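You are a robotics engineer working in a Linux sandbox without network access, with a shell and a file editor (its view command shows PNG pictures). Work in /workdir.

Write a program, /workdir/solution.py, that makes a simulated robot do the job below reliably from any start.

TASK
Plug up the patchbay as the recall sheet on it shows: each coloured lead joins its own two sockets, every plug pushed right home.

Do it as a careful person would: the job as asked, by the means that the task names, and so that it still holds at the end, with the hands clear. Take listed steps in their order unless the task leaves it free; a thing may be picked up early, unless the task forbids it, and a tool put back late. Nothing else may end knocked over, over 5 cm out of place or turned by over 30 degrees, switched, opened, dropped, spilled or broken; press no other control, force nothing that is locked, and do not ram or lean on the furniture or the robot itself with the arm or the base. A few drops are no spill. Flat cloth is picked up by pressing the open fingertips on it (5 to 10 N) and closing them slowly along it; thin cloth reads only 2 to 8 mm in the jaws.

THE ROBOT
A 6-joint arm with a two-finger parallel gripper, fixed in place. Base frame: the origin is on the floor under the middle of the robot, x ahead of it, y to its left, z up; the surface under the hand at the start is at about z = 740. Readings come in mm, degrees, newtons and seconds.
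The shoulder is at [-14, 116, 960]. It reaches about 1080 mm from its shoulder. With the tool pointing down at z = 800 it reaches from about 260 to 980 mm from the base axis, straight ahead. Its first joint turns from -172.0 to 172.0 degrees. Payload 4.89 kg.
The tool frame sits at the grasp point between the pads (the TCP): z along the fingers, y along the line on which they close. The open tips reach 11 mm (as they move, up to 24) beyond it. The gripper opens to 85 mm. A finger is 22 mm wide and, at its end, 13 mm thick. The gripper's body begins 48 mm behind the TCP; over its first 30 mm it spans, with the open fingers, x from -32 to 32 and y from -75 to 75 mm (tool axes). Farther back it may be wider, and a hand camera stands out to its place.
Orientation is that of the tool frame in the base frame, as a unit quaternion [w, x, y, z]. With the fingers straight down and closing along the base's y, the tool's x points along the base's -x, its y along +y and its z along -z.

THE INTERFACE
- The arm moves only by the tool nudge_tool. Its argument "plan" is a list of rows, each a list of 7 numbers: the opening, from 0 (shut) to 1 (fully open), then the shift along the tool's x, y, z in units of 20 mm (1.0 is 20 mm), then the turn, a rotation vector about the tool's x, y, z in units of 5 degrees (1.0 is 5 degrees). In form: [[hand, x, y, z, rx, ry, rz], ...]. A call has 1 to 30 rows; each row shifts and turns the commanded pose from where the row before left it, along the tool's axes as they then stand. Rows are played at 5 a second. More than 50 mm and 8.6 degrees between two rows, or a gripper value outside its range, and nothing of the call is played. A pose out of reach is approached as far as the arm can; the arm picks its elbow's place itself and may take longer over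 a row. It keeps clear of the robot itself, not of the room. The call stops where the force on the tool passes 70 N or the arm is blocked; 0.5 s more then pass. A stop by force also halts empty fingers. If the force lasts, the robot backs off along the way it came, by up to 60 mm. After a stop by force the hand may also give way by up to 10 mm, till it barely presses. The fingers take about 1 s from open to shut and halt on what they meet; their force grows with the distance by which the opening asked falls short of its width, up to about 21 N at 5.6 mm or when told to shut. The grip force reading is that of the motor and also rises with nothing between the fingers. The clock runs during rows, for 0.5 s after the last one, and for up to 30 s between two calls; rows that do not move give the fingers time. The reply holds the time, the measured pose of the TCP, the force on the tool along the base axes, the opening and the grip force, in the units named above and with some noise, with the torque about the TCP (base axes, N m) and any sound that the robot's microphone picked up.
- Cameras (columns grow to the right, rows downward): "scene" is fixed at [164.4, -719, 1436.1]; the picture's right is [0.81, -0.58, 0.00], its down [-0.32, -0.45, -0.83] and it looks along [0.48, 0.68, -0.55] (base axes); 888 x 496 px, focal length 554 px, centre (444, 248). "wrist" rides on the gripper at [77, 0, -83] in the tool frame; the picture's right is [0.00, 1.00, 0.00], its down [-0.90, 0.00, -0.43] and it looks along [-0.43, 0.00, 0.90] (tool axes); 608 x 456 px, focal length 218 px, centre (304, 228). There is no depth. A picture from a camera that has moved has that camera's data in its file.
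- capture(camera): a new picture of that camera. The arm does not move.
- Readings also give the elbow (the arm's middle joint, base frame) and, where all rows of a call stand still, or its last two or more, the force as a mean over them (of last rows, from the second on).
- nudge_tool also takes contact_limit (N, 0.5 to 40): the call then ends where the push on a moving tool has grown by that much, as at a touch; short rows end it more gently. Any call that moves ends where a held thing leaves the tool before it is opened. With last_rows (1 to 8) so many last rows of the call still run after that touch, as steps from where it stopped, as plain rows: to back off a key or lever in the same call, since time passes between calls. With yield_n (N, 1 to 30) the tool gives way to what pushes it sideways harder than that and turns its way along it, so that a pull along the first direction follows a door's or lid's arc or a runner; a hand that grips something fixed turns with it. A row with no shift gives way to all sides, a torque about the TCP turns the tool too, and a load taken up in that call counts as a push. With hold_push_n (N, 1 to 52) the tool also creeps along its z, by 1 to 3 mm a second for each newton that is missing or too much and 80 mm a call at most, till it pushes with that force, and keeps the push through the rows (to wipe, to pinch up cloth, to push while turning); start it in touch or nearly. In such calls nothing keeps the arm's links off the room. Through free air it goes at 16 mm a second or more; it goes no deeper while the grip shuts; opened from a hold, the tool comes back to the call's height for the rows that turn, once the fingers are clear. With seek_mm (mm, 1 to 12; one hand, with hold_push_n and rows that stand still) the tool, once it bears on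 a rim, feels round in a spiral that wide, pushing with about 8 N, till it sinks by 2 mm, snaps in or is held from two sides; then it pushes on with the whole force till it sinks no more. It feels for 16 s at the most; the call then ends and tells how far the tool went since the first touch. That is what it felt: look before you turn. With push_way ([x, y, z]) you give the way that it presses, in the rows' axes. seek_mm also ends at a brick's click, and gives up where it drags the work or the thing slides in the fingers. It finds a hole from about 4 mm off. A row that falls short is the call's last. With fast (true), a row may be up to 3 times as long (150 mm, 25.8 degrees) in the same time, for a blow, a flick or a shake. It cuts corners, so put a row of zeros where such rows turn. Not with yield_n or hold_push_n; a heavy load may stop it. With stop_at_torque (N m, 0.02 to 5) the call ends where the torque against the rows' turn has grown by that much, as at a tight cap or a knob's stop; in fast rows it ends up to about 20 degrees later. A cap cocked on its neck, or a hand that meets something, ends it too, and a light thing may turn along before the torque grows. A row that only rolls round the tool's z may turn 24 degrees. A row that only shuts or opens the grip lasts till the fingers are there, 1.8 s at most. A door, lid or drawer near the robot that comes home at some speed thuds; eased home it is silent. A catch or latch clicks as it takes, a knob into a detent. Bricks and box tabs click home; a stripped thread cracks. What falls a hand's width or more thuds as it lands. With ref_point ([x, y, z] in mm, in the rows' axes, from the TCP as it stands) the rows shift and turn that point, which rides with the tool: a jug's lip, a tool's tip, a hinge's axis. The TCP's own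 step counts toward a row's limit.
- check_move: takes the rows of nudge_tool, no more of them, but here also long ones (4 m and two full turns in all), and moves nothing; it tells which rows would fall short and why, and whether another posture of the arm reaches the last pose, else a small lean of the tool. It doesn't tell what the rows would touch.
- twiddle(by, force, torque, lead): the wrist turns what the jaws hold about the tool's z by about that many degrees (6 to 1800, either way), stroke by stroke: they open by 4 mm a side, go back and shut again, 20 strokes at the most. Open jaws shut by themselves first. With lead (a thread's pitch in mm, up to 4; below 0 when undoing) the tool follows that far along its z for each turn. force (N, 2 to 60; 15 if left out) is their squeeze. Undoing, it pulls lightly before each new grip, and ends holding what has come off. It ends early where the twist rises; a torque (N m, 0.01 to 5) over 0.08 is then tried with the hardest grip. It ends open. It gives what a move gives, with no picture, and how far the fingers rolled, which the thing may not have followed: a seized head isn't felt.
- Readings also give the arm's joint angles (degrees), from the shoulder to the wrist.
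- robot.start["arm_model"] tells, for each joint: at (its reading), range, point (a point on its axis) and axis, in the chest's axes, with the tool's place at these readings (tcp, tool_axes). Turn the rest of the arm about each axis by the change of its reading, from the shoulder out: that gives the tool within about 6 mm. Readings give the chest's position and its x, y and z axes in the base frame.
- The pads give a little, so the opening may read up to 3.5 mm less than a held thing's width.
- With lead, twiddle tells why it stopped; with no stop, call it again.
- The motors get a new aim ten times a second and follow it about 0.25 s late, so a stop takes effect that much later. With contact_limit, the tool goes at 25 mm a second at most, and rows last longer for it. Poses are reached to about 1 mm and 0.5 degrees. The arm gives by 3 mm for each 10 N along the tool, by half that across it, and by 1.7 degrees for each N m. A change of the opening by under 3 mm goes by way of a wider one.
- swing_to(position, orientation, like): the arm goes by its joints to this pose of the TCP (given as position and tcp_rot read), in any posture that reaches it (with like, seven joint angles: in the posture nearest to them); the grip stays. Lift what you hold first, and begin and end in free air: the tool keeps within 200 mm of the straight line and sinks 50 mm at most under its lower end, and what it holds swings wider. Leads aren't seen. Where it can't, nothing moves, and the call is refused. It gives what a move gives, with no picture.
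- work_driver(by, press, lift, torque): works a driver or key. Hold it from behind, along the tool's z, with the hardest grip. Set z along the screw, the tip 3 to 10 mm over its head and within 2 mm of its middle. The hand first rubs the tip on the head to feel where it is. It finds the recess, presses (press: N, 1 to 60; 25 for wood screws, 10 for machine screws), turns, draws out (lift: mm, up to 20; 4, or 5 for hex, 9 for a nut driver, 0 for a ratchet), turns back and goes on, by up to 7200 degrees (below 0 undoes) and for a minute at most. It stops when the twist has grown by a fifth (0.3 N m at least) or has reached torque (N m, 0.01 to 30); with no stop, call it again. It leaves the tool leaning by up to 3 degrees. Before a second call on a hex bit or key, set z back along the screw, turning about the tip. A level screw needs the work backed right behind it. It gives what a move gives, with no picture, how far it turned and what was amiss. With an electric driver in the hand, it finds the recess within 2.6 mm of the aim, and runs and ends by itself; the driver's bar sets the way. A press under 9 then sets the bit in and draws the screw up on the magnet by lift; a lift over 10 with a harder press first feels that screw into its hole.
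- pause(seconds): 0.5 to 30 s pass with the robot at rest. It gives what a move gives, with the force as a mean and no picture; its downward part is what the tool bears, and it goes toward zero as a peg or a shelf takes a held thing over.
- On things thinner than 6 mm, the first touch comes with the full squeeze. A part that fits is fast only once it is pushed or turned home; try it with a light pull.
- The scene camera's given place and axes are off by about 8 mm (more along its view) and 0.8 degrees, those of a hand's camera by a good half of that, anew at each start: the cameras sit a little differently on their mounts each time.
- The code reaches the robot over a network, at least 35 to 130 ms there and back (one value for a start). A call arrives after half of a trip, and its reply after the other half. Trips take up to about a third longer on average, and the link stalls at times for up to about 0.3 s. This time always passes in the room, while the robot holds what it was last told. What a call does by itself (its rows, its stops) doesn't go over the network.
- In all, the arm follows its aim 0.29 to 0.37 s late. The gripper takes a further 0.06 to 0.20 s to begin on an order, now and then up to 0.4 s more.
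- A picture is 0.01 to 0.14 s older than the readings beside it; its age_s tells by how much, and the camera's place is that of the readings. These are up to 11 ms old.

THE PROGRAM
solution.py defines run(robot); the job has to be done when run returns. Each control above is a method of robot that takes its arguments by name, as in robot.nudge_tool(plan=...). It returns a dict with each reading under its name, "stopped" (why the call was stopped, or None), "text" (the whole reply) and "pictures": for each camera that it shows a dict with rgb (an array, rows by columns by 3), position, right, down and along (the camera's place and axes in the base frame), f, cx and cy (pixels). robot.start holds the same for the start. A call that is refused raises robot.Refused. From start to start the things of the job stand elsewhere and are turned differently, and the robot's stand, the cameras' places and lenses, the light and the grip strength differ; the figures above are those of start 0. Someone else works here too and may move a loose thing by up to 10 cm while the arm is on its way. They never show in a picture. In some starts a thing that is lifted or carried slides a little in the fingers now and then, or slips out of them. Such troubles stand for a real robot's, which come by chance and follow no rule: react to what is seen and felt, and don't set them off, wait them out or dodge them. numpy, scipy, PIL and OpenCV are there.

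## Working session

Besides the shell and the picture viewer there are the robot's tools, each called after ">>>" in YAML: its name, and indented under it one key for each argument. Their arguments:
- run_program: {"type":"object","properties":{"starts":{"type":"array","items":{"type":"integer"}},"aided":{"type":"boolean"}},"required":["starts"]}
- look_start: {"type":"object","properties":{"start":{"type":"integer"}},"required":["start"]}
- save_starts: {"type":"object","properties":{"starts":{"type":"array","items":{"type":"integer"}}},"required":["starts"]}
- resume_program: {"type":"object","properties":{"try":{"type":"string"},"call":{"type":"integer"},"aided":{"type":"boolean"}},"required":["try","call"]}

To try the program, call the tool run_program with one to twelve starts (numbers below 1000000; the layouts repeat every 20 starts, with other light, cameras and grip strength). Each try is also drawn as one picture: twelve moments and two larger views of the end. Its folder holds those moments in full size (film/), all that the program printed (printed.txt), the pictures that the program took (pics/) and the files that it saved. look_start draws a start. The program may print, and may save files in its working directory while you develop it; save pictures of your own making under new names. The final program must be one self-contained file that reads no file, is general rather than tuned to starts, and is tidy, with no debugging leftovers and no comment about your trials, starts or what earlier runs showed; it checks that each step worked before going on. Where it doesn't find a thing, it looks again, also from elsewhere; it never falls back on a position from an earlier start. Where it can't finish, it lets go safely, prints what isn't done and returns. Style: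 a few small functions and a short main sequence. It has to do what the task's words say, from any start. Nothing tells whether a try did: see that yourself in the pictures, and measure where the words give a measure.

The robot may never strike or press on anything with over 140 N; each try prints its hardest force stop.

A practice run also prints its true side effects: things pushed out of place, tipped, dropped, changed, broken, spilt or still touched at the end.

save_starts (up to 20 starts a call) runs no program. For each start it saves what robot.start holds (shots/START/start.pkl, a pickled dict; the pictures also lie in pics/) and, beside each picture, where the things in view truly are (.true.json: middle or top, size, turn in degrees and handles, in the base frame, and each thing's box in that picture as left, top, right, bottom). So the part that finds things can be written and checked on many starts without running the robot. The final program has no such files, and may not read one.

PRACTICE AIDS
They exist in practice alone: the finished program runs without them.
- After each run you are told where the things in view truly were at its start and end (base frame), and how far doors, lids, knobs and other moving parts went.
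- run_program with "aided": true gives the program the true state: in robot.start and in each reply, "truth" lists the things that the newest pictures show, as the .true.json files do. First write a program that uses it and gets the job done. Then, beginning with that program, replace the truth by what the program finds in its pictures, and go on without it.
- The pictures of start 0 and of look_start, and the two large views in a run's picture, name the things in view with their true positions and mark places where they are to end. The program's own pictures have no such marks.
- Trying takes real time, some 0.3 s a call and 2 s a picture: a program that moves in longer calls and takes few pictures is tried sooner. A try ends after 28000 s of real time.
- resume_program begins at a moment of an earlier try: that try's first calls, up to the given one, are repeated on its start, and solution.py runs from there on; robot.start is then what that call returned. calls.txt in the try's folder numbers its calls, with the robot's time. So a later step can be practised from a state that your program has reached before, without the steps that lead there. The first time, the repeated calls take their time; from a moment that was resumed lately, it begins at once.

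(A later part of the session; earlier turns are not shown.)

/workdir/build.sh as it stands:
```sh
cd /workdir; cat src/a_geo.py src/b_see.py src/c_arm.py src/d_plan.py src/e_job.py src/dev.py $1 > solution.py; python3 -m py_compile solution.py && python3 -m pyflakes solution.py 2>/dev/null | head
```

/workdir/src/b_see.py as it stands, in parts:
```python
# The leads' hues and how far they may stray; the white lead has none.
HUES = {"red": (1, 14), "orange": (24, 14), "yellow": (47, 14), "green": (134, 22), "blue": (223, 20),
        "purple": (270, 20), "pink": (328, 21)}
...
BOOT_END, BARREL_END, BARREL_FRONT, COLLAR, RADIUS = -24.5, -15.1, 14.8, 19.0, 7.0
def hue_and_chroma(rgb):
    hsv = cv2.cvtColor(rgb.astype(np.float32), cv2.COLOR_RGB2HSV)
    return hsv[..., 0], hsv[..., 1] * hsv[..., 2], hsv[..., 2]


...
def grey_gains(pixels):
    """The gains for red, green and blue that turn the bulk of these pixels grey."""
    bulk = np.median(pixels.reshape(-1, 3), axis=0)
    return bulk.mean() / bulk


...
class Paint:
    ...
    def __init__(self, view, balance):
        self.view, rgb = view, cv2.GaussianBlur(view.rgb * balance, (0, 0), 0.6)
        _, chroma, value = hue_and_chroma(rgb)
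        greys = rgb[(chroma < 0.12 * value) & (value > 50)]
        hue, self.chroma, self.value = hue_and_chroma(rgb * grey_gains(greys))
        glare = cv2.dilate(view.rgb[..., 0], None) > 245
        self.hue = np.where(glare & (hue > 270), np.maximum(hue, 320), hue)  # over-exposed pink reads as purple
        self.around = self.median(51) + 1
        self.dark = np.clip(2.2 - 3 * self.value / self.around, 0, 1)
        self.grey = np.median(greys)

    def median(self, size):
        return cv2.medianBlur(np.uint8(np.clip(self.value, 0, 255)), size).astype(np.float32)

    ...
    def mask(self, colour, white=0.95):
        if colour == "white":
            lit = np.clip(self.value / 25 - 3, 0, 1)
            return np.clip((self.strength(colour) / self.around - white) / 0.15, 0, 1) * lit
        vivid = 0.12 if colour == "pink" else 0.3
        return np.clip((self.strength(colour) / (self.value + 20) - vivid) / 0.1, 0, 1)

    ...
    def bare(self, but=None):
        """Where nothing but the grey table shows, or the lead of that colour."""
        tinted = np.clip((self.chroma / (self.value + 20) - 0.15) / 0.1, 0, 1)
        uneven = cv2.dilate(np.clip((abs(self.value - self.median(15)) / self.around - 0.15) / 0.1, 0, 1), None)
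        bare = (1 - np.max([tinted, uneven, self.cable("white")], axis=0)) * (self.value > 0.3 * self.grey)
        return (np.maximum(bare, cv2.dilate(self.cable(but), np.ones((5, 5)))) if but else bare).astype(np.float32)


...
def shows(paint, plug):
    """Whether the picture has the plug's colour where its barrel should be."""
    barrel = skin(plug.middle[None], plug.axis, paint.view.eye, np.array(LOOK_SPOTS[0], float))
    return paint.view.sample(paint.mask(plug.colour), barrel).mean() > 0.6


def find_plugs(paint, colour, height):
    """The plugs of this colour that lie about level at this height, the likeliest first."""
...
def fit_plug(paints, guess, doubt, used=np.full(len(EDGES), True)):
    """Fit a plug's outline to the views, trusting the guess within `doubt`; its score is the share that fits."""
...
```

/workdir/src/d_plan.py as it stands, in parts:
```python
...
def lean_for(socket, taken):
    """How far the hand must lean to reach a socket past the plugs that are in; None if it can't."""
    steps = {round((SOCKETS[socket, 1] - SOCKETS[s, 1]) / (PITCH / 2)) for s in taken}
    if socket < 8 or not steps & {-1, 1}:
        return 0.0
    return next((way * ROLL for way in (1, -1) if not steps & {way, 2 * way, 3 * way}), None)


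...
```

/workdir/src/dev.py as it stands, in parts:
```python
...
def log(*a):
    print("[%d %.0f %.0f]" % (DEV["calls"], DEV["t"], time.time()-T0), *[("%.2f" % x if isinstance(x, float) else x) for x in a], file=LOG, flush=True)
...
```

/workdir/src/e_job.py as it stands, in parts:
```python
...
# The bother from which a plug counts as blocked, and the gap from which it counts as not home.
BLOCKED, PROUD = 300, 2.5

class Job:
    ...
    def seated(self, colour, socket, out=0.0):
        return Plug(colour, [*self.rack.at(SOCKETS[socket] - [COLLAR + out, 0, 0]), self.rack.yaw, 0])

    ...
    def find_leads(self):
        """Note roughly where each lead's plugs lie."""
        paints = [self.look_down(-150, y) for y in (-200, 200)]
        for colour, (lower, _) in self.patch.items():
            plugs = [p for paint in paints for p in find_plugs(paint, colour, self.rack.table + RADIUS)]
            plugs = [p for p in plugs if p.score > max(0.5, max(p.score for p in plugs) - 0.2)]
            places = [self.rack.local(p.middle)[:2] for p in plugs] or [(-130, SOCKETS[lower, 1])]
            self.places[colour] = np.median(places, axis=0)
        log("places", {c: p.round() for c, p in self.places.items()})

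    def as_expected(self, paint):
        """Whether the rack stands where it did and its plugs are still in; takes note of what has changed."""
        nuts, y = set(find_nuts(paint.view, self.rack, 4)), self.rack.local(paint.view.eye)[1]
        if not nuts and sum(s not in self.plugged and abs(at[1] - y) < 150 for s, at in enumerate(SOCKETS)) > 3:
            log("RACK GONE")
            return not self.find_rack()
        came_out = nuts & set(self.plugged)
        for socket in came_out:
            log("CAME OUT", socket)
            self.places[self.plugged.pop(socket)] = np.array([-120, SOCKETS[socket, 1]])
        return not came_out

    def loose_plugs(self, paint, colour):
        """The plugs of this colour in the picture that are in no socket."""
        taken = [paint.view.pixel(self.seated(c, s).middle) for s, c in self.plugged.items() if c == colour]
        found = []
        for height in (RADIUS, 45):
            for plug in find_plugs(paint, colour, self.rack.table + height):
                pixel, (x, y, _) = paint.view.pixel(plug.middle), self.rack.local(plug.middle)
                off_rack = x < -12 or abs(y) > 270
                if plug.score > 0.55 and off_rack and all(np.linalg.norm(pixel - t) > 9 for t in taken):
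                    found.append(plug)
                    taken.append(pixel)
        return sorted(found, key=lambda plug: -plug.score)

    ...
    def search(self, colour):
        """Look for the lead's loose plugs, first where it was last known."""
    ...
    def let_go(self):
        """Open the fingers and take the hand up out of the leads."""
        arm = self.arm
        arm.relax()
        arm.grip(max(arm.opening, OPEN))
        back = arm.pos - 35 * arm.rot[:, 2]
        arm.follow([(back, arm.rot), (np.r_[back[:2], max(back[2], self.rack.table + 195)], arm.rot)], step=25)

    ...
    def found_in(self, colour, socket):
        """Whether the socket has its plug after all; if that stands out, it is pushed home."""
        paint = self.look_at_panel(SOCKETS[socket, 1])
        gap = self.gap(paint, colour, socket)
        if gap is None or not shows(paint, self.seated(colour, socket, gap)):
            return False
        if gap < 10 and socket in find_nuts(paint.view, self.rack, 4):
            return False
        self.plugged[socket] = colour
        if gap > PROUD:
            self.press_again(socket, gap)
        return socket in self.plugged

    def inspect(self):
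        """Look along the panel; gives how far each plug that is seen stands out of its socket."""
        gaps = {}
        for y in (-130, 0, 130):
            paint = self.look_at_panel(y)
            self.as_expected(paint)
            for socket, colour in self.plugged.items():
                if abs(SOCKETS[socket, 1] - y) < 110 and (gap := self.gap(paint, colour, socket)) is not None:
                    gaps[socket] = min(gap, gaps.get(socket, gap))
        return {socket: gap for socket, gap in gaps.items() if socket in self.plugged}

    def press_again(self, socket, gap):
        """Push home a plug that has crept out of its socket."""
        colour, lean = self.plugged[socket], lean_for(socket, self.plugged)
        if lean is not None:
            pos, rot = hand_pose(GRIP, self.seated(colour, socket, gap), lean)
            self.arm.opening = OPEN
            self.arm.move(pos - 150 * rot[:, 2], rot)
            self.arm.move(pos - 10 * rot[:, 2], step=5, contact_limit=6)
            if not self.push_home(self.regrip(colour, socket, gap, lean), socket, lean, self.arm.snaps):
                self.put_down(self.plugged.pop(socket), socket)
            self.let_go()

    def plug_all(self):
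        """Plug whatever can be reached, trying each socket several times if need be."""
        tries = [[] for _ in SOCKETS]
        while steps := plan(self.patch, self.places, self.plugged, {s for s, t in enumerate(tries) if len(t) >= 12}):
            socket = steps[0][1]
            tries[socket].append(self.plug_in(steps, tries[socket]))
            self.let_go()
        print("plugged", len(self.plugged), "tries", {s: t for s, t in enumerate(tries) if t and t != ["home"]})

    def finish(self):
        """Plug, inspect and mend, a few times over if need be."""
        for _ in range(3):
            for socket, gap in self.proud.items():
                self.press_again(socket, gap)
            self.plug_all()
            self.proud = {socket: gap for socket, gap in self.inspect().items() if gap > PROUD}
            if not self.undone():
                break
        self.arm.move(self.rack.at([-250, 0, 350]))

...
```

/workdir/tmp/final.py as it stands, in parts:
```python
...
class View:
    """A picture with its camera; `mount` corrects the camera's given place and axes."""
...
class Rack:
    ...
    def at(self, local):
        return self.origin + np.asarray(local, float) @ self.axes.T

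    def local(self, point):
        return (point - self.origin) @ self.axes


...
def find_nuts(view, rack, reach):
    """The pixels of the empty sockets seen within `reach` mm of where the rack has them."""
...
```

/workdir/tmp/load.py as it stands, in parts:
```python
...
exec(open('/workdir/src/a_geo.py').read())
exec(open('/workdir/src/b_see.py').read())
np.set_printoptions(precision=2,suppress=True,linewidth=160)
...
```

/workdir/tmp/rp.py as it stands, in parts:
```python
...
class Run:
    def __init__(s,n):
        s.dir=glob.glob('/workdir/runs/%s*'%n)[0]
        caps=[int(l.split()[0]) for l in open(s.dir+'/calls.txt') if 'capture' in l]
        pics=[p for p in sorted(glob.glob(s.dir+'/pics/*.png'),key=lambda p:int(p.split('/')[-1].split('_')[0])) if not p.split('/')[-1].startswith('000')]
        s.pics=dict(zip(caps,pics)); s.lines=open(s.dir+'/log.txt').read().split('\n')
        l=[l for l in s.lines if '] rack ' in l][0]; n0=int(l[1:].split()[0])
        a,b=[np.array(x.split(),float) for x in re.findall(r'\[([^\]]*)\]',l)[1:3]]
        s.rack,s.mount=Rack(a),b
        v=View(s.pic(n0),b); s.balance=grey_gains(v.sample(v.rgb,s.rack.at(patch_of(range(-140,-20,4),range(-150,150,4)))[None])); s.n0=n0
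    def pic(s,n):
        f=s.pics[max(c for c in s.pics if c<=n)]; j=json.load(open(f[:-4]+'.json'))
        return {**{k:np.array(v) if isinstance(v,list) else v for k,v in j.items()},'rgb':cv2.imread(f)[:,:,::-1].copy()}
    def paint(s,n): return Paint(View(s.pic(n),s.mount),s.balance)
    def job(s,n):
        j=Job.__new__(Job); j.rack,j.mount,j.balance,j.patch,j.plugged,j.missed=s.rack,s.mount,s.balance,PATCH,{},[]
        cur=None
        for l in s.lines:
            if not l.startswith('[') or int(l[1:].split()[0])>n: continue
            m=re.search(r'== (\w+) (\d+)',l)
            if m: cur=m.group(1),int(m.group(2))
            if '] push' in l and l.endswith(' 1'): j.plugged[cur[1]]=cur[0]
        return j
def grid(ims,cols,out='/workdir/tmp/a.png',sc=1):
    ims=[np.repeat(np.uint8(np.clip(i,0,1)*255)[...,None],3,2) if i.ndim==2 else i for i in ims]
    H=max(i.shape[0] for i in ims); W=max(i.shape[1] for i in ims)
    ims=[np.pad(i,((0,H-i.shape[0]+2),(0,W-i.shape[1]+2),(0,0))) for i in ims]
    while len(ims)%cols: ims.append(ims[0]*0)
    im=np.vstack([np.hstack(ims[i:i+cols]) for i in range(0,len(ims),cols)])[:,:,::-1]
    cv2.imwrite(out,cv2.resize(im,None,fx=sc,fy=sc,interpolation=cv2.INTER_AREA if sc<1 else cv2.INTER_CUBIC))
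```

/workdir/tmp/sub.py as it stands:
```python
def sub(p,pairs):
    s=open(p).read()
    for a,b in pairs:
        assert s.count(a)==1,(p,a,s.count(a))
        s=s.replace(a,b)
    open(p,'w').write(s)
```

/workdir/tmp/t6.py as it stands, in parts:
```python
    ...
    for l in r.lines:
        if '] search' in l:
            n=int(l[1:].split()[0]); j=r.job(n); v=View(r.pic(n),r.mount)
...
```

View /workdir/tmp/a.png

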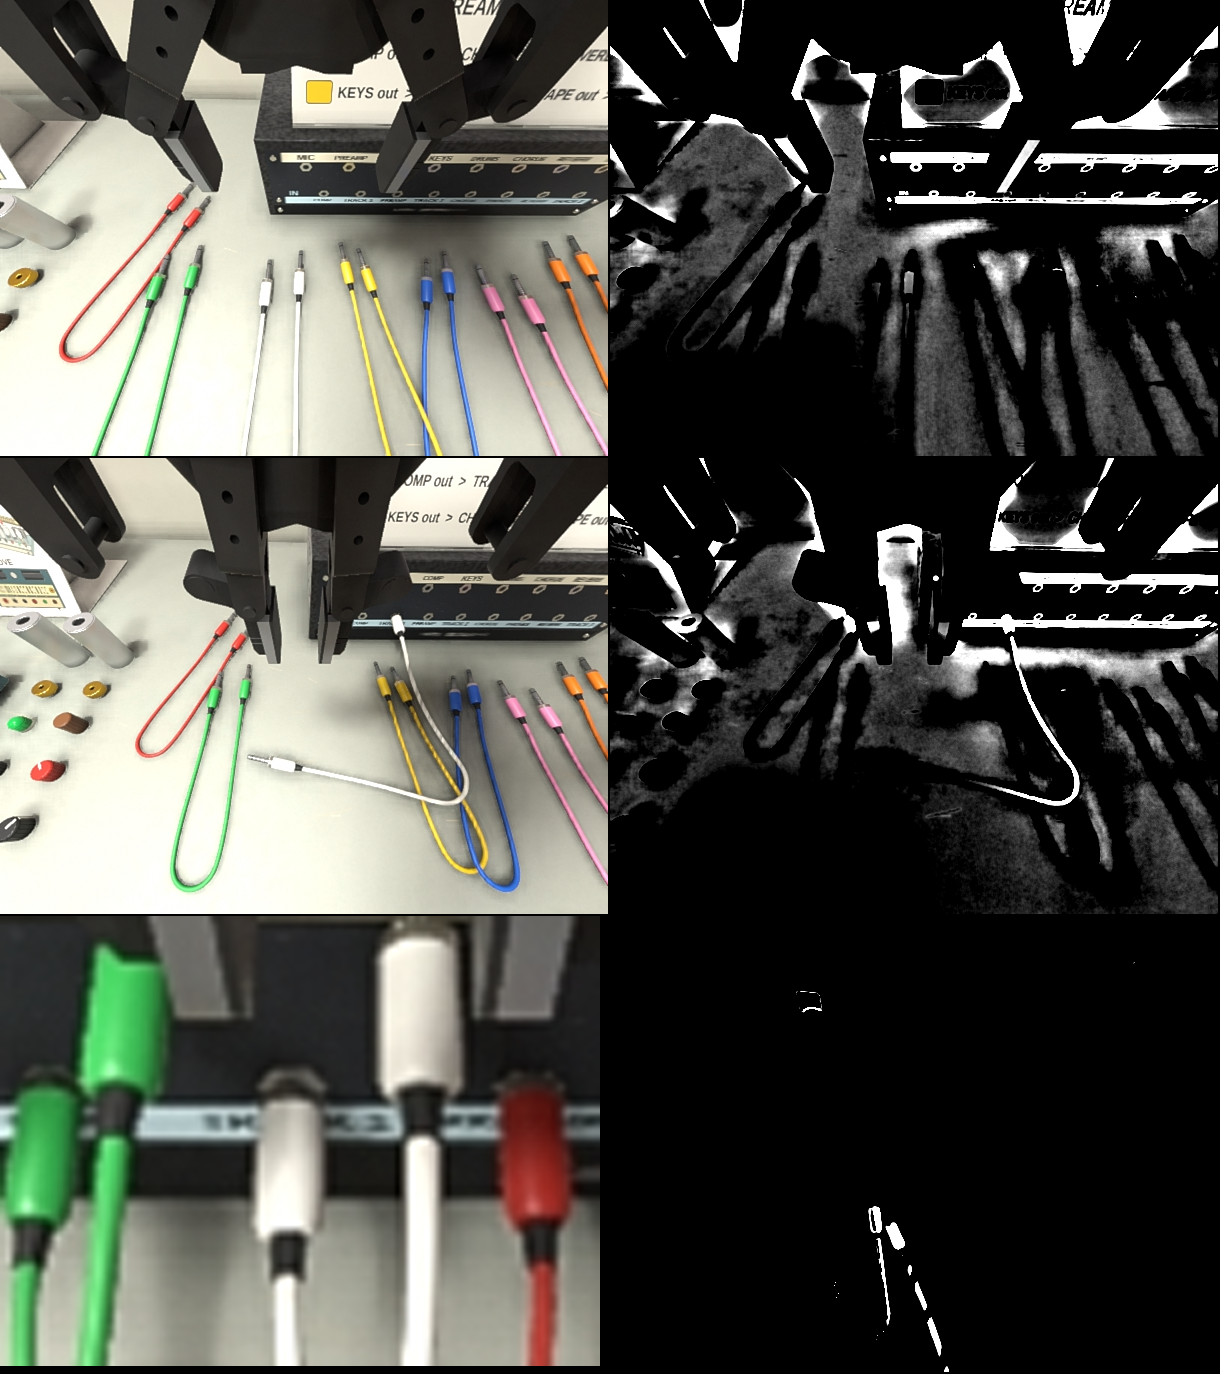

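```bash
cd /workdir; cp -r src src_old6; nproc; ls runs | awk -F_ '{print $1}' | uniq -c | tr '\n' ' '; cat > tmp/t21.py <<'E'
exec(open('/workdir/tmp/rp.py').read())
# hue of barrels vs clipping in the bright run
import collections
for name in ('027_start254','027_start273','021_start125'):
  try: r=Run(name)
  except Exception as e: print(name,e); continue
  print(name,r.balance)
  for n in [c for c in r.pics if 12<c<=22]:
    p=r.paint(n); rgb=cv2.GaussianBlur(p.view.rgb*r.balance,(0,0),0.6)
    viv=cv2.erode(np.uint8((p.chroma>0.25*p.value)&(p.value>120)),np.ones((3,3)))>0
    viv[330:]=0
    cl=p.view.rgb.max(2)>=252
    for lab,m in (('clip',viv&cl),('not ',viv&~cl)):
        h=np.histogram(p.hue[m],bins=np.arange(0,76,3))[0]; print(n,lab,h)
E
python3 tmp/t21.py
```

```text
2
      1 003       1 004       1 005      11 006       1 007       1 008       2 009       1 010       1 011       1 012       1 013       3 014       4 015       2 016       4 017       5 018       9 019       1 020       6 021       5 027 027_start254 [0.97 0.98 1.05]
14 clip [  0   2   1   0   0   0   0   6   2 184 305 430   7   5   2   0   3  67 127 149 114   0   0   0   0]
14 not  [ 1282   507   136    67    33    49   870   693   345  1476  8187 23757  5165    30    18    92   170   155     1     0     1     0     0     0     0]
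16 clip [ 86   0   0   0   0   0   0   2 142 141   2   0   0   0   3   2   4  32 282 643  90   0   0   0   0]
16 not  [504  13   2   1   0   4  26 363 295  23   1   0  78 166  30  14  68 253 137   0   0   0   0   0   0]
18 clip [ 23   0   0   0   0   0   0  35 615 530 589   0   0   3   1  16 138 205 135  55   1   0   0   0   0]
18 not  [ 344    2    0    0    0    1  236  469  479 2535 4214 3889  221   83   30  141  344   89    6    0    1    0    0    0    0]
20 clip [ 17   0   0   0   0   0   1  22 114 212  19   0   0   0   0   0   5 129 237 270 116   0   0   0   0]
20 not  [363   4   0   1   0   1   5 626 646  83   1  37  87   0   1  56 179 190  27   1   0   0   0   1   0]
22 clip [  9   0   0   0   0   0   0  29 237  26   0   0   0   0   0  10 145 195 101  93  18   0   0   0   0]
22 not  [275   4   1   0   2   2  11 690 620   0   2 461 417   1   0 118 305  49  20   5   0   1   0   0   0]
027_start273 [1.   0.96 1.04]
14 clip [  0   0   0   0   0   0   7  19 234 263 116  10   5   0   0  85 116  76  49   0   0   0   0   0   0]
14 not  [  530   692   170    80    49    51   324   545  1074   397  2077 18649  7481   131   412   544    92    15     0     0     0     0     0     0     0]
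16 clip [0 0 0 0 0 0 0 0 0 0 0 0 0 0 0 0 0 0 0 0 0 0 0 0 0]
16 not  [841   0   0   0   0   9  30  87   0   0   0   8  29 304 100 380 938 123   0   0   0   0   0   0   0]
18 clip [0 0 0 0 0 0 0 0 2 0 0 0 0 0 0 0 0 0 0 0 0 0 0 0 0]
18 not  [ 488    0    0    0    0    0   13  444  197  248  776 1144   40  145   85  657  973   42    0    0    0    0    0    0    0]
20 clip [  0   0   0   0   0   0   0   7   0   0   0   0   0   0   0  14 172  15   0   0   0   0   0   0   0]
20 not  [761   0   0   0   0   0  17 227 344   0   0  13  20 243  95 435 779  56   0   0   0   0   0   0   0]
22 clip [ 44   0   0   0   0   0   0   0   0   0   0   0   0   0   0   0 281   0   0   0   0   0   0   0   0]
22 not  [1559    1    0    0    0    0    0    0    0    0    0    0    0    3   95 2329  936    0    0    0    0    0    0    0    0]
021_start125 [0.94 0.99 1.07]
14 clip [100   0   0   0   0   0   0   0   0  15   0   0   0   0   0   0  12   6  12  30  22 191   0   0   0]
14 not  [ 117    2    0    4    0    1   27  106  154   13    3 1763 2550    1    0    2    9    5    2    0    9    3    0    0    0]
16 clip [185   0   0   0   0   0   0   0  22 223  42   0   0   0   0   2  35  60 300  53   0   0   0   0   0]
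16 not  [ 229    6    4    2    2    0    2  104  100   18    0   61 3605 1935    0    0   47   40    6    0    0    0    0    0    0]
```

```bash
cd /workdir; cat > tmp/e1.py <<'E'
exec(open('tmp/sub.py').read())
sub('src/b_see.py',[
('"yellow": (47, 14)','"yellow": (52, 19)'),
('''        hue, self.chroma, self.value = hue_and_chroma(rgb * grey_gains(greys))
''','''        gains = grey_gains(greys)
        hue, self.chroma, self.value = hue_and_chroma(np.minimum(rgb * gains, 255 * min(gains * balance)))
'''),
('''        self.around = self.median(51) + 1
''','''        shade = cv2.morphologyEx(self.value, cv2.MORPH_OPEN, np.ones((25, 25)))
        self.around = np.minimum(self.median(51), np.maximum(shade, 205)) + 1  # on glare, white shows by its shadow
'''),
])
E
python3 tmp/e1.py; cat > tmp/t22.py <<'E'
exec(open('/workdir/tmp/rp.py').read())
r=Run('027_start254'); ims=[]
for n in (16,41,49,133):
    p=r.paint(n); ims+= [p.view.rgb[::-1,::-1][100:], p.mask('white')[::-1,::-1][100:], p.bare()[::-1,::-1][100:]]
    for h in (7,45):
      for pl in find_plugs(p,'white',r.rack.table+h):
        print(n,r.rack.local(pl.middle),pl.yaw,round(float(pl.score),2), round(fit_plug([p],pl,[6,6,0.1,12,6]).score,2))
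grid(ims,3,sc=0.85)
E
python3 tmp/t22.py
```

```text
16 [-113.25  204.42    7.  ] 4.0 0.76 0.91
16 [-125.35  246.39    7.  ] -4.0 0.67 0.97
16 [ 35.21 221.29   7.  ] -28.0 0.51 0.55
16 [ 61.74 410.35   7.  ] 164.0 0.51 0.55
16 [-120.74  201.4    45.  ] -4.0 0.56 0.64
16 [ 93.26 404.43  45.  ] 4.0 0.51 0.42
16 [  2.36 161.21  45.  ] 36.0 0.5 0.52
16 [  0.77 197.2   45.  ] 60.0 0.5 0.48
41 [-212.21  284.35    7.  ] 76.0 0.74 0.85
41 [ 30.77 326.51   7.  ] 76.0 0.57 0.61
41 [ 24.76 338.5    7.  ] -36.0 0.51 0.48
41 [30.92 86.51  7.  ] 4.0 0.48 0.82
41 [ -8.23 318.98  45.  ] 68.0 0.58 0.52
41 [-11.09 107.48  45.  ] -28.0 0.52 0.7
41 [ 2.48 -0.51 45.  ] 44.0 0.51 0.42
41 [-2.06 62.48 45.  ] -52.0 0.51 0.45
49 [ 2.72 66.53  7.  ] 4.0 0.87 0.42
49 [-213.52  288.3     7.  ] 84.0 0.68 0.73
49 [-37.78  64.99   7.  ] -180.0 0.58 0.36
49 [155.5  272.19   7.  ] 44.0 0.5 0.39
49 [-13.82 101.01  45.  ] -4.0 0.9 0.82
49 [-204.52  295.81   45.  ] 84.0 0.56 0.58
49 [ -0.44 212.03  45.  ] -68.0 0.55 0.42
49 [128.37 395.16  45.  ] 124.0 0.54 0.55
133 [-211.04  286.15    7.  ] 84.0 0.69 0.88
133 [159.78 473.01   7.  ] -20.0 0.5 0.52
133 [ 65.67 692.17   7.  ] 76.0 0.47 0.55
133 [ 22.75 165.75   7.  ] 60.0 0.44 0.45
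133 [-13.37  96.81  45.  ] 4.0 0.9 0.76
133 [129.76 458.06  45.  ] 124.0 0.51 0.58
133 [-202.01  302.64   45.  ] 84.0 0.47 0.7
133 [ 40.1  654.72  45.  ] 68.0 0.43 0.52
```

View /workdir/tmp/a.png

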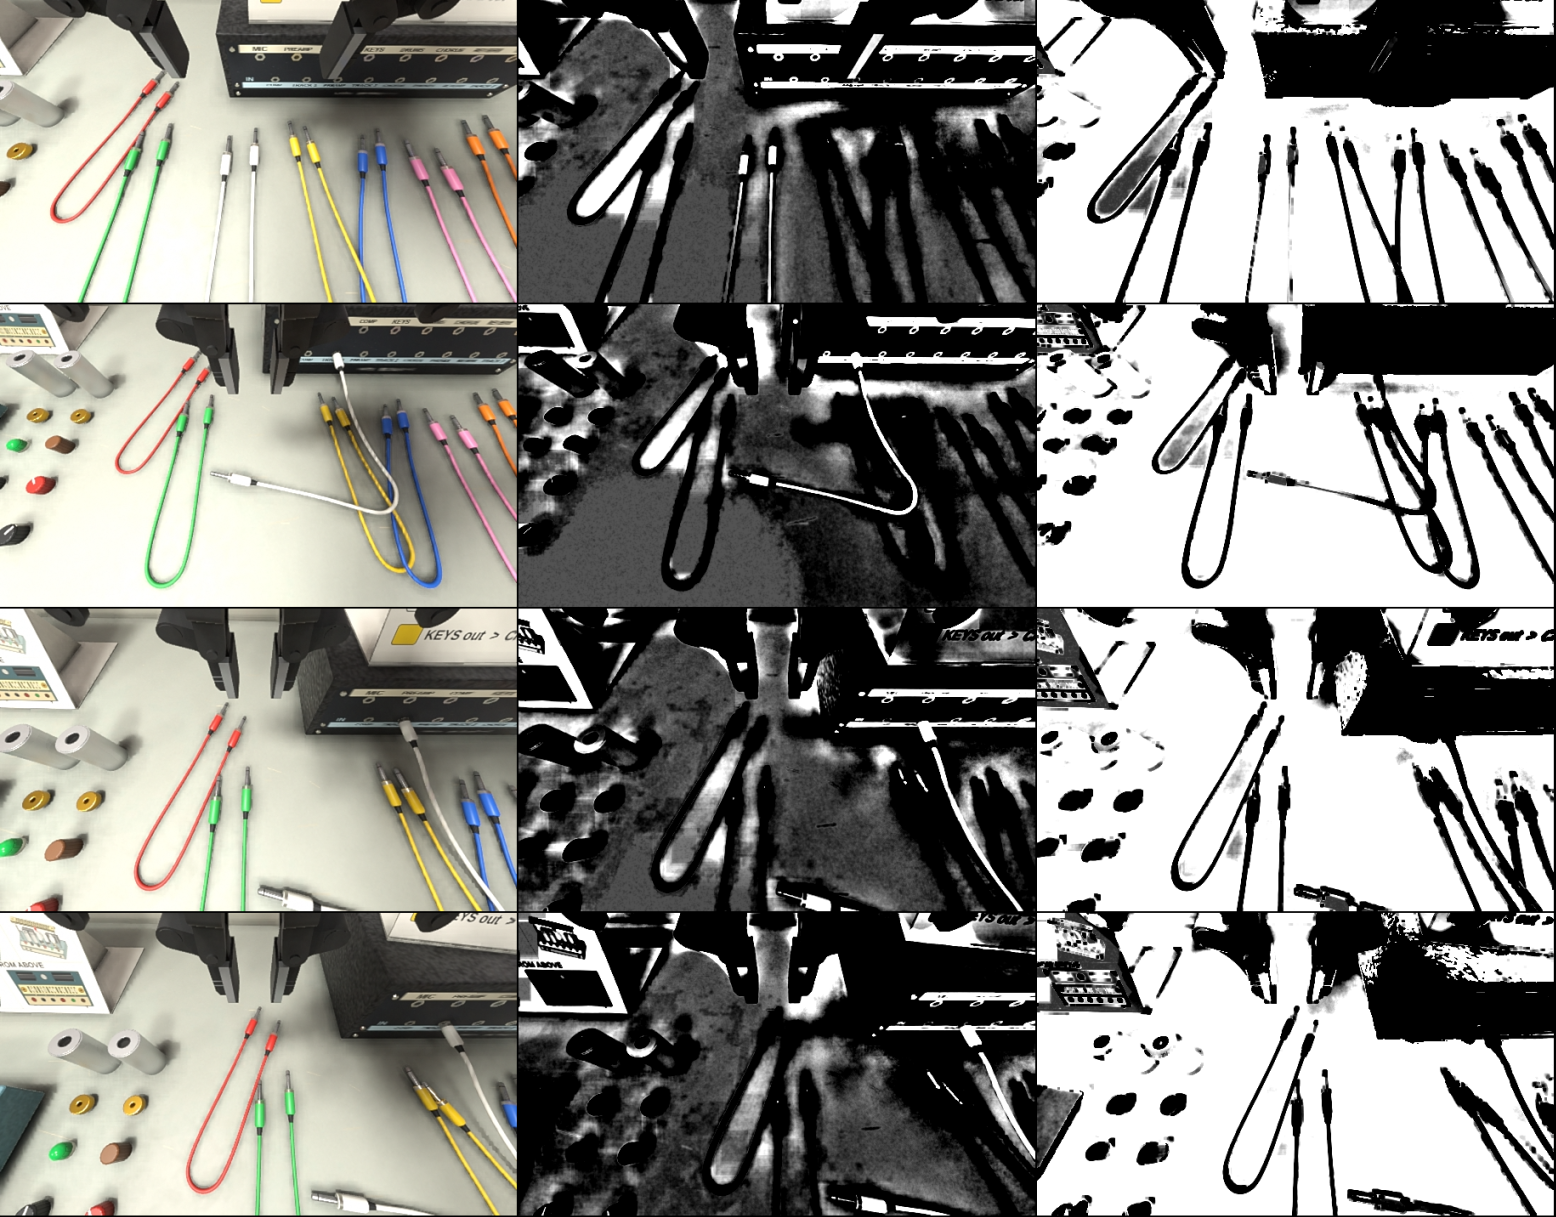

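```bash
cd /workdir; cat > tmp/t23.py <<'E'
import sys
exec(open('/workdir/tmp/rp.py').read())
old={}
for f in ('a_geo','b_see','c_arm','d_plan','e_job'): exec(open('/workdir/src_old6/%s.py'%f).read(),old)
names=sorted(d.split('/')[-1] for p in sys.argv[1:] for d in glob.glob('/workdir/runs/%s_*'%p))
for name in names:
    r=Run(name); cur=None; out=[]
    for i,l in enumerate(r.lines):
        m=re.search(r'== (\w+) (\d+)',l)
        if m: cur=m.group(1)
        if '] search' in l: ns=int(l[1:].split()[0])
        if '] fit (' in l and cur in('white','yellow'):
            n=int(l[1:].split()[0]); at=np.array(re.search(r'\[([^\]]*)\]',l[l.index('fit'):]).group(1).split(','),float)
            j=r.job(n); s=[]
            for k in (ns,n):
                for P,J in ((old['Paint'],old['Job']),(Paint,Job)):
                    p=P(View(r.pic(k),r.mount),r.balance); c=J.loose_plugs(j,p,cur)
                    t=[q.score for q in c if np.linalg.norm(r.rack.local(q.middle)[:2]-at[:2])<15]
                    f=[q.score for q in c if np.linalg.norm(r.rack.local(q.middle)[:2]-at[:2])>80]
                    s.append('%2d'%(100*max(t+[0]))+('/%2d'%(100*max(f)) if f else '   '))
            out.append(cur[0]+' '+s[0]+'>'+s[1]+' '+s[2]+'>'+s[3])
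    print(name[-3:],' | '.join(out),flush=True)
E
(python3 tmp/t23.py 019 027 > tmp/o1.txt 2>&1 &  python3 tmp/t23.py 018 021_start12 021_start13 021 > tmp/o2.txt 2>&1; wait); cat tmp/o1.txt tmp/o2.txt | cut -c1-200
```

```text
106 
107 
109 
111 
112 
114 
115 
116 
118 
231 w 98   >98    99   >99    | w 88   >88    96   >96    | y 99   >99    100   >100    | y 95   >95    98   >98   
254 w 66/63>69/61 80   >80    | w 70   >68    74   >87   
273 w 86   >86    85   >85    | w 84/57>84/57 84   >84    | y 57   >57    94/99>92/99 | y 78   >78    97   >97   
282 w 97   >97    96   >96    | w 84   >84    90   >90    | y 92   >92    99   >99    | y 93   >93    99   >99    | y 96   >96    99   >99   
297 w 98   >98    100   >100    | w 82   >82    87   >87    | y 99   >99    100   >100    | y 96   >96    99   >99   
100 
101 
102 
104 
105 
121 w 96   >96    71   >71    | w 88   >88    77   >77    | w 90   >90    96   >96    | y 96   >96    100   >100    | y 90   >90    99   >99   
122 w 97   >97    98   >98    | w 93   >93    97   >97    | w 98   >98    81   >81    | y 95   >95    99   >99    | y 78   >78    100   >100   
123 w 94   >94    100   >100    | w 86   >86    97   >97    | w 89   >89    82/55>82/55 | y 97   >97    98   >98    | y 93   >93    99   >99   
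125 
137 w 99   >99    100   >100    | w 85   >85    94/59>94/59 | y 99   >99    100   >100    | y 94   >94    88   >88   
138 w 98   >98    98   >98    | w 80   >80    96/55>96/55 | w 78   >78    93/56>93/56 | y 98   >98    99   >99    | y 95   >95    97   >97   
```

```bash
cd /workdir; cat > tmp/e2.py <<'E'
exec(open('tmp/sub.py').read())
sub('src/e_job.py',[
('''            plugs = [p for paint in paints for p in find_plugs(paint, colour, self.rack.table + RADIUS)]
            plugs = [p for p in plugs if p.score > max(0.5, max(p.score for p in plugs) - 0.2)]
''','''            plugs = [plug for paint in paints for plug in self.loose_plugs(paint, colour)]
            plugs = [plug for plug in plugs if plug.score > max(p.score for p in plugs) - 0.2]
'''),
('''        came_out = nuts & set(self.plugged)
''','''        came_out = [s for s, colour in self.plugged.items() if s in nuts and not shows(paint, self.seated(colour, s))]
'''),
('''                off_rack = x < -12 or abs(y) > 270
                if plug.score > 0.55 and off_rack and all(np.linalg.norm(pixel - t) > 9 for t in taken):
''','''                likely = plug.score > 0.55 if x < -12 else plug.score > 0.65 and abs(y) > 270
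                if likely and all(np.linalg.norm(pixel - t) > 9 for t in taken):
'''),
('''        if gap < 10 and socket in find_nuts(paint.view, self.rack, 4):
            return False
''',''),
('''        """Look along the panel; gives how far each plug that is seen stands out of its socket."""
''','''        """Look along the panel, and note how far any plug stands out of its socket."""
'''),
('''        return {socket: gap for socket, gap in gaps.items() if socket in self.plugged}
''','''        self.proud = {socket: gap for socket, gap in gaps.items() if socket in self.plugged and gap > PROUD}
'''),
('''    def plug_all(self):
''','''    def mend(self):
        """Inspect the plugs and push home those that stand out, until none does or that is of no use."""
        self.inspect()
        for _ in range(2):
            if self.proud:
                for socket, gap in self.proud.items():
                    self.press_again(socket, gap)
                self.inspect()

    def plug_all(self):
'''),
('''            self.let_go()
        print("plugged"''','''            self.let_go()
            if self.plugged and tries[socket][-1] != "home":
                self.mend()
        print("plugged"'''),
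('''            for socket, gap in self.proud.items():
                self.press_again(socket, gap)
            self.plug_all()
            self.proud = {socket: gap for socket, gap in self.inspect().items() if gap > PROUD}
''','''            self.plug_all()
            self.mend()
'''),
('''        colour, lean = self.plugged[socket], lean_for(socket, self.plugged)
''','''        colour, lean = self.plugged[socket], lean_for(socket, self.plugged)
        log("PRESS AGAIN", socket, gap, lean)
'''),
])
E
python3 tmp/e2.py; grep -h "\] gap" runs/0{18,19,21,27}_*/log.txt | awk '$7>0.45{print $6}' | python3 -c "
import sys,numpy as np
a=np.array([float(x) for x in sys.stdin]); print(len(a),np.histogram(a,bins=[-9,-2,-1.5,-1,-.5,0,.5,1,1.5,2,2.5,3,5,30]))"; cat rep.sh
```

```text
549 (array([  0,   0,   3,  10,  99, 242, 128,  41,  15,   1,   3,   0,   7]), array([-9. , -2. , -1.5, -1. , -0.5,  0. ,  0.5,  1. ,  1.5,  2. ,  2.5,
        3. ,  5. , 30. ]))
# rep.sh RUN : odd steps and final gaps of every start of that run
for d in runs/$1_start*; do n=$(basename $d); echo "#### $n"; python3 tries.py $n | grep -vE "fit|cable shut" | cut -c1-112; grep "\] gap" $d/log.txt | tail -24 | awk '$7>0.45{ if(!($5 in g)||$6<g[$5]) g[$5]=$6} END{for(i=0;i<16;i++) printf "%s ", (i in g)?sprintf("%.1f",g[i]):"?"; print ""}'; done
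```

```bash
cd /workdir; sed -i 's/BLOCKED, PROUD = 300, 2.5/BLOCKED, PROUD = 300, 2.0/' src/e_job.py; sh build.sh
```

```text
(no output)
```

>>> run_program:
  starts: [254,245,125,211,248,268]

```text
start 254: the program ran to its end; ended at 846 s after 411 calls; force stops 0; side effects: none; picture: runs/028_start254/film.png
truly, at the start (base frame, mm): green patch lead middle [452.0, 307.0, 743.0]; green jack plug middle [582.0, 331.0, 747.0], turned -90.0 degrees; green jack plug middle [598.0, 287.0, 747.0], turned -90.0 degrees; red patch lead middle [578.0, 374.0, 743.0]; red jack plug middle [723.0, 344.0, 747.0], turned -110.0 degrees; red jack plug middle [693.0, 308.0, 747.0], turned -110.0 degrees; white patch lead middle [447.0, 161.0, 743.0]; white jack plug middle [578.0, 182.0, 747.0], turned -91.0 degrees; white jack plug middle [594.0, 138.0, 747.0], turned -91.0 degrees; yellow patch lead middle [469.0, 32.0, 745.0]; yellow jack plug middle [610.0, 73.0, 747.0], turned -81.0 degrees; yellow jack plug middle [600.0, 45.0, 747.0], turned -78.0 degrees; blue patch lead middle [456.0, -26.0, 744.0]; blue jack plug middle [586.0, -36.0, 747.0], turned -104.0 degrees; blue jack plug middle [599.0, -69.0, 747.0], turned -100.0 degrees; pink patch lead middle [433.0, -148.0, 743.0]
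truly, at the end (base frame, mm): green patch lead middle [555.0, 89.0, 802.0]; green jack plug middle [687.0, 81.0, 852.0], turned -89.0 degrees; green jack plug middle [687.0, 107.0, 802.0], turned -89.0 degrees; red patch lead middle [554.0, 65.0, 805.0]; red jack plug middle [686.0, 133.0, 852.0], turned -89.0 degrees; red jack plug middle [689.0, 3.0, 802.0], turned -89.0 degrees; white patch lead middle [557.0, 50.0, 803.0]; white jack plug middle [688.0, 29.0, 852.0], turned -89.0 degrees; white jack plug middle [688.0, 55.0, 802.0], turned -88.0 degrees; yellow patch lead middle [560.0, -50.0, 798.0]; yellow jack plug middle [691.0, -101.0, 802.0], turned 91.0 degrees; yellow jack plug middle [690.0, -23.0, 852.0], turned 91.0 degrees; blue patch lead middle [568.0, -138.0, 816.0]; blue jack plug middle [691.0, -75.0, 852.0], turned 92.0 degrees; blue jack plug middle [694.0, -205.0, 802.0], turned 91.0 degrees; pink patch lead middle [564.0, -106.0, 788.0]
plugged 16 tries {4: ['made room', 'home'], 12: ['pulled', 'home'], 14: ['pulled', 'home']}
Every lead is plugged as the sheet shows.

start 245: the program ran to its end; ended at 727 s after 341 calls; force stops 0; side effects: none; picture: runs/028_start245/film.png
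truly, at the start (base frame, mm): green patch lead middle [651.0, 100.0, 743.0]; green jack plug middle [757.0, 173.0, 747.0], turned -57.0 degrees; green jack plug middle [794.0, 145.0, 747.0], turned -57.0 degrees; red patch lead middle [517.0, 15.0, 743.0]; red jack plug middle [658.0, 61.0, 747.0], turned -80.0 degrees; red jack plug middle [650.0, 15.0, 747.0], turned -80.0 degrees; white patch lead middle [533.0, -72.0, 743.0]; white jack plug middle [663.0, -46.0, 747.0], turned -89.0 degrees; white jack plug middle [680.0, -90.0, 747.0], turned -89.0 degrees; yellow patch lead middle [543.0, -199.0, 743.0]; yellow jack plug middle [685.0, -154.0, 747.0], turned -80.0 degrees; yellow jack plug middle [676.0, -200.0, 747.0], turned -80.0 degrees; blue patch lead middle [530.0, -277.0, 743.0]; blue jack plug middle [662.0, -255.0, 747.0], turned -90.0 degrees; blue jack plug middle [677.0, -299.0, 747.0], turned -90.0 degrees; pink patch lead middle [505.0, -372.0, 745.0]
truly, at the end (base frame, mm): green patch lead middle [627.0, 6.0, 789.0]; green jack plug middle [755.0, 3.0, 802.0], turned -91.0 degrees; green jack plug middle [755.0, -23.0, 852.0], turned -91.0 degrees; red patch lead middle [632.0, -19.0, 807.0]; red jack plug middle [753.0, -101.0, 802.0], turned -92.0 degrees; red jack plug middle [756.0, 29.0, 852.0], turned -91.0 degrees; white patch lead middle [628.0, -36.0, 802.0]; white jack plug middle [753.0, -75.0, 852.0], turned -92.0 degrees; white jack plug middle [754.0, -49.0, 802.0], turned -91.0 degrees; yellow patch lead middle [622.0, -159.0, 788.0]; yellow jack plug middle [752.0, -127.0, 852.0], turned -91.0 degrees; yellow jack plug middle [750.0, -205.0, 802.0], turned -91.0 degrees; blue patch lead middle [633.0, -223.0, 807.0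]; blue jack plug middle [751.0, -179.0, 852.0], turned -91.0 degrees; blue jack plug middle [748.0, -309.0, 802.0], turned -92.0 degrees; pink patch lead middle [624.0, -198.0, 787.0]
plugged 16 tries {}
Every lead is plugged as the sheet shows.

start 125: the program ran to its end; ended at 859 s after 412 calls; force stops 0; side effects: none; picture: runs/028_start125/film.png
truly, at the start (base frame, mm): green patch lead middle [651.0, 100.0, 743.0]; green jack plug middle [757.0, 173.0, 747.0], turned -57.0 degrees; green jack plug middle [794.0, 145.0, 747.0], turned -57.0 degrees; red patch lead middle [517.0, 15.0, 743.0]; red jack plug middle [658.0, 61.0, 747.0], turned -80.0 degrees; red jack plug middle [650.0, 15.0, 747.0], turned -80.0 degrees; white patch lead middle [533.0, -72.0, 743.0]; white jack plug middle [663.0, -46.0, 747.0], turned -89.0 degrees; white jack plug middle [680.0, -90.0, 747.0], turned -89.0 degrees; yellow patch lead middle [543.0, -199.0, 743.0]; yellow jack plug middle [685.0, -154.0, 747.0], turned -80.0 degrees; yellow jack plug middle [676.0, -200.0, 747.0], turned -80.0 degrees; blue patch lead middle [530.0, -277.0, 743.0]; blue jack plug middle [662.0, -255.0, 747.0], turned -90.0 degrees; blue jack plug middle [677.0, -299.0, 747.0], turned -90.0 degrees; pink patch lead middle [505.0, -372.0, 745.0]
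truly, at the end (base frame, mm): green patch lead middle [630.0, 5.0, 789.0]; green jack plug middle [755.0, 3.0, 802.0], turned -91.0 degrees; green jack plug middle [754.0, -23.0, 852.0], turned -92.0 degrees; red patch lead middle [628.0, -17.0, 805.0]; red jack plug middle [752.0, -101.0, 802.0], turned -92.0 degrees; red jack plug middle [756.0, 29.0, 852.0], turned 85.0 degrees; white patch lead middle [621.0, -49.0, 807.0]; white jack plug middle [753.0, -75.0, 852.0], turned -92.0 degrees; white jack plug middle [754.0, -49.0, 802.0], turned -91.0 degrees; yellow patch lead middle [622.0, -159.0, 789.0]; yellow jack plug middle [752.0, -127.0, 852.0], turned -92.0 degrees; yellow jack plug middle [750.0, -205.0, 802.0], turned -92.0 degrees; blue patch lead middle [619.0, -229.0, 797.0]; blue jack plug middle [750.0, -179.0, 852.0], turned -91.0 degrees; blue jack plug middle [747.0, -309.0, 802.0], turned -92.0 degrees; pink patch lead middle [621.0, -205.0, 791.0]
plugged 16 tries {6: ['pulled', 'home']}
Every lead is plugged as the sheet shows.

start 211: the program ran to its end; ended at 936 s after 429 calls; force stops 0; side effects: none; picture: runs/028_start211/film.png
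truly, at the start (base frame, mm): green patch lead middle [402.0, 121.0, 744.0]; green jack plug middle [508.0, 196.0, 747.0], turned -65.0 degrees; green jack plug middle [547.0, 166.0, 747.0], turned -69.0 degrees; red patch lead middle [420.0, 73.0, 745.0]; red jack plug middle [570.0, 80.0, 747.0], turned -92.0 degrees; red jack plug middle [548.0, 41.0, 747.0], turned -94.0 degrees; white patch lead middle [379.0, -45.0, 743.0]; white jack plug middle [507.0, -12.0, 747.0], turned -85.0 degrees; white jack plug middle [527.0, -54.0, 747.0], turned -85.0 degrees; yellow patch lead middle [392.0, -112.0, 743.0]; yellow jack plug middle [540.0, -105.0, 747.0], turned -96.0 degrees; yellow jack plug middle [519.0, -147.0, 747.0], turned -96.0 degrees; blue patch lead middle [411.0, -197.0, 743.0]; blue jack plug middle [544.0, -190.0, 747.0], turned -97.0 degrees; blue jack plug middle [554.0, -236.0, 747.0], turned -97.0 degrees; pink patch lead middle [401.0, -320.0, 743.0]
truly, at the end (base frame, mm): green patch lead middle [518.0, 34.0, 809.0]; green jack plug middle [650.0, 10.0, 852.0], turned -94.0 degrees; green jack plug middle [652.0, 36.0, 802.0], turned -93.0 degrees; red patch lead middle [527.0, 5.0, 808.0]; red jack plug middle [653.0, 62.0, 852.0], turned 87.0 degrees; red jack plug middle [645.0, -68.0, 802.0], turned 86.0 degrees; white patch lead middle [519.0, -10.0, 800.0]; white jack plug middle [647.0, -42.0, 852.0], turned -94.0 degrees; white jack plug middle [648.0, -16.0, 802.0], turned -93.0 degrees; yellow patch lead middle [512.0, -121.0, 788.0]; yellow jack plug middle [643.0, -94.0, 852.0], turned -94.0 degrees; yellow jack plug middle [638.0, -171.0, 802.0], turned -94.0 degrees; blue patch lead middle [521.0, -200.0, 800.0];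 blue jack plug middle [632.0, -275.0, 802.0], turned 86.0 degrees; blue jack plug middle [640.0, -146.0, 852.0], turned 87.0 degrees; pink patch lead middle [511.0, -159.0, 789.0]
plugged 16 tries {10: ['pulled', 'home'], 14: ['pulled', 'made room', 'home']}
Every lead is plugged as the sheet shows.

start 248: the program ran to its end; ended at 958 s after 446 calls; force stops 0; side effects: none; picture: runs/028_start248/film.png
truly, at the start (base frame, mm): green patch lead middle [668.0, 276.0, 743.0]; green jack plug middle [777.0, 351.0, 747.0], turned -65.0 degrees; green jack plug middle [810.0, 318.0, 747.0], turned -65.0 degrees; red patch lead middle [602.0, 132.0, 744.0]; red jack plug middle [733.0, 200.0, 747.0], turned -70.0 degrees; red jack plug middle [732.0, 160.0, 747.0], turned -69.0 degrees; white patch lead middle [618.0, 102.0, 746.0]; white jack plug middle [747.0, 90.0, 747.0], turned -104.0 degrees; white jack plug middle [759.0, 57.0, 747.0], turned -101.0 degrees; yellow patch lead middle [594.0, 26.0, 743.0]; yellow jack plug middle [741.0, 10.0, 747.0], turned -105.0 degrees; yellow jack plug middle [714.0, -29.0, 747.0], turned -105.0 degrees; blue patch lead middle [585.0, -110.0, 743.0]; blue jack plug middle [714.0, -79.0, 747.0], turned -86.0 degrees; blue jack plug middle [733.0, -122.0, 747.0], turned -86.0 degrees; pink patch lead middle [585.0, -154.0, 747.0]
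truly, at the end (base frame, mm): green patch lead middle [732.0, 118.0, 818.0]; green jack plug middle [860.0, 84.0, 852.0], turned -96.0 degrees; green jack plug middle [863.0, 110.0, 802.0], turned -95.0 degrees; red patch lead middle [735.0, 96.0, 805.0]; red jack plug middle [852.0, 7.0, 802.0], turned -96.0 degrees; red jack plug middle [865.0, 136.0, 852.0], turned -92.0 degrees; white patch lead middle [727.0, 64.0, 802.0]; white jack plug middle [855.0, 33.0, 852.0], turned -96.0 degrees; white jack plug middle [857.0, 58.0, 802.0], turned -95.0 degrees; yellow patch lead middle [718.0, -42.0, 789.0]; yellow jack plug middle [850.0, -19.0, 852.0], turned -96.0 degrees; yellow jack plug middle [842.0, -97.0, 802.0], turned -96.0 degrees; blue patch lead middle [721.0, -107.0, 807.0]; blue jack plug middle [845.0, -71.0, 852.0], turned 85.0 degrees; blue jack plug middle [832.0, -200.0, 802.0], turned 84.0 degrees; pink patch lead middle [717.0, -94.0, 805.0]
plugged 16 tries {14: ['pulled', 'home'], 15: ['made room', 'missed', 'missed', 'pulled', 'home']}
Every lead is plugged as the sheet shows.

start 268: the program ran to its end; ended at 883 s after 421 calls; force stops 0; side effects: none; picture: runs/028_start268/film.png
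truly, at the start (base frame, mm): green patch lead middle [668.0, 276.0, 743.0]; green jack plug middle [777.0, 351.0, 747.0], turned -65.0 degrees; green jack plug middle [810.0, 318.0, 747.0], turned -65.0 degrees; red patch lead middle [602.0, 132.0, 744.0]; red jack plug middle [733.0, 200.0, 747.0], turned -70.0 degrees; red jack plug middle [732.0, 160.0, 747.0], turned -69.0 degrees; white patch lead middle [618.0, 102.0, 746.0]; white jack plug middle [747.0, 90.0, 747.0], turned -104.0 degrees; white jack plug middle [759.0, 57.0, 747.0], turned -101.0 degrees; yellow patch lead middle [594.0, 26.0, 743.0]; yellow jack plug middle [741.0, 10.0, 747.0], turned -105.0 degrees; yellow jack plug middle [714.0, -29.0, 747.0], turned -105.0 degrees; blue patch lead middle [585.0, -110.0, 743.0]; blue jack plug middle [714.0, -79.0, 747.0], turned -86.0 degrees; blue jack plug middle [733.0, -122.0, 747.0], turned -86.0 degrees; pink patch lead middle [585.0, -154.0, 747.0]
truly, at the end (base frame, mm): green patch lead middle [733.0, 117.0, 800.0]; green jack plug middle [860.0, 84.0, 852.0], turned -96.0 degrees; green jack plug middle [863.0, 110.0, 802.0], turned -95.0 degrees; red patch lead middle [731.0, 77.0, 810.0]; red jack plug middle [865.0, 136.0, 852.0], turned -98.0 degrees; red jack plug middle [853.0, 6.0, 802.0], turned 84.0 degrees; white patch lead middle [727.0, 58.0, 789.0]; white jack plug middle [858.0, 58.0, 802.0], turned -96.0 degrees; white jack plug middle [855.0, 32.0, 852.0], turned -96.0 degrees; yellow patch lead middle [718.0, -42.0, 789.0]; yellow jack plug middle [850.0, -19.0, 852.0], turned -96.0 degrees; yellow jack plug middle [843.0, -97.0, 802.0], turned -95.0 degrees; blue patch lead middle [722.0, -113.0, 803.0]; blue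 jack plug middle [833.0, -200.0, 802.0], turned 84.0 degrees; blue jack plug middle [845.0, -71.0, 852.0], turned 84.0 degrees; pink patch lead middle [724.0, -94.0, 795.0]
plugged 16 tries {14: ['pulled', 'made room', 'home'], 15: ['made room', 'home']}
Every lead is plugged as the sheet shows.
```

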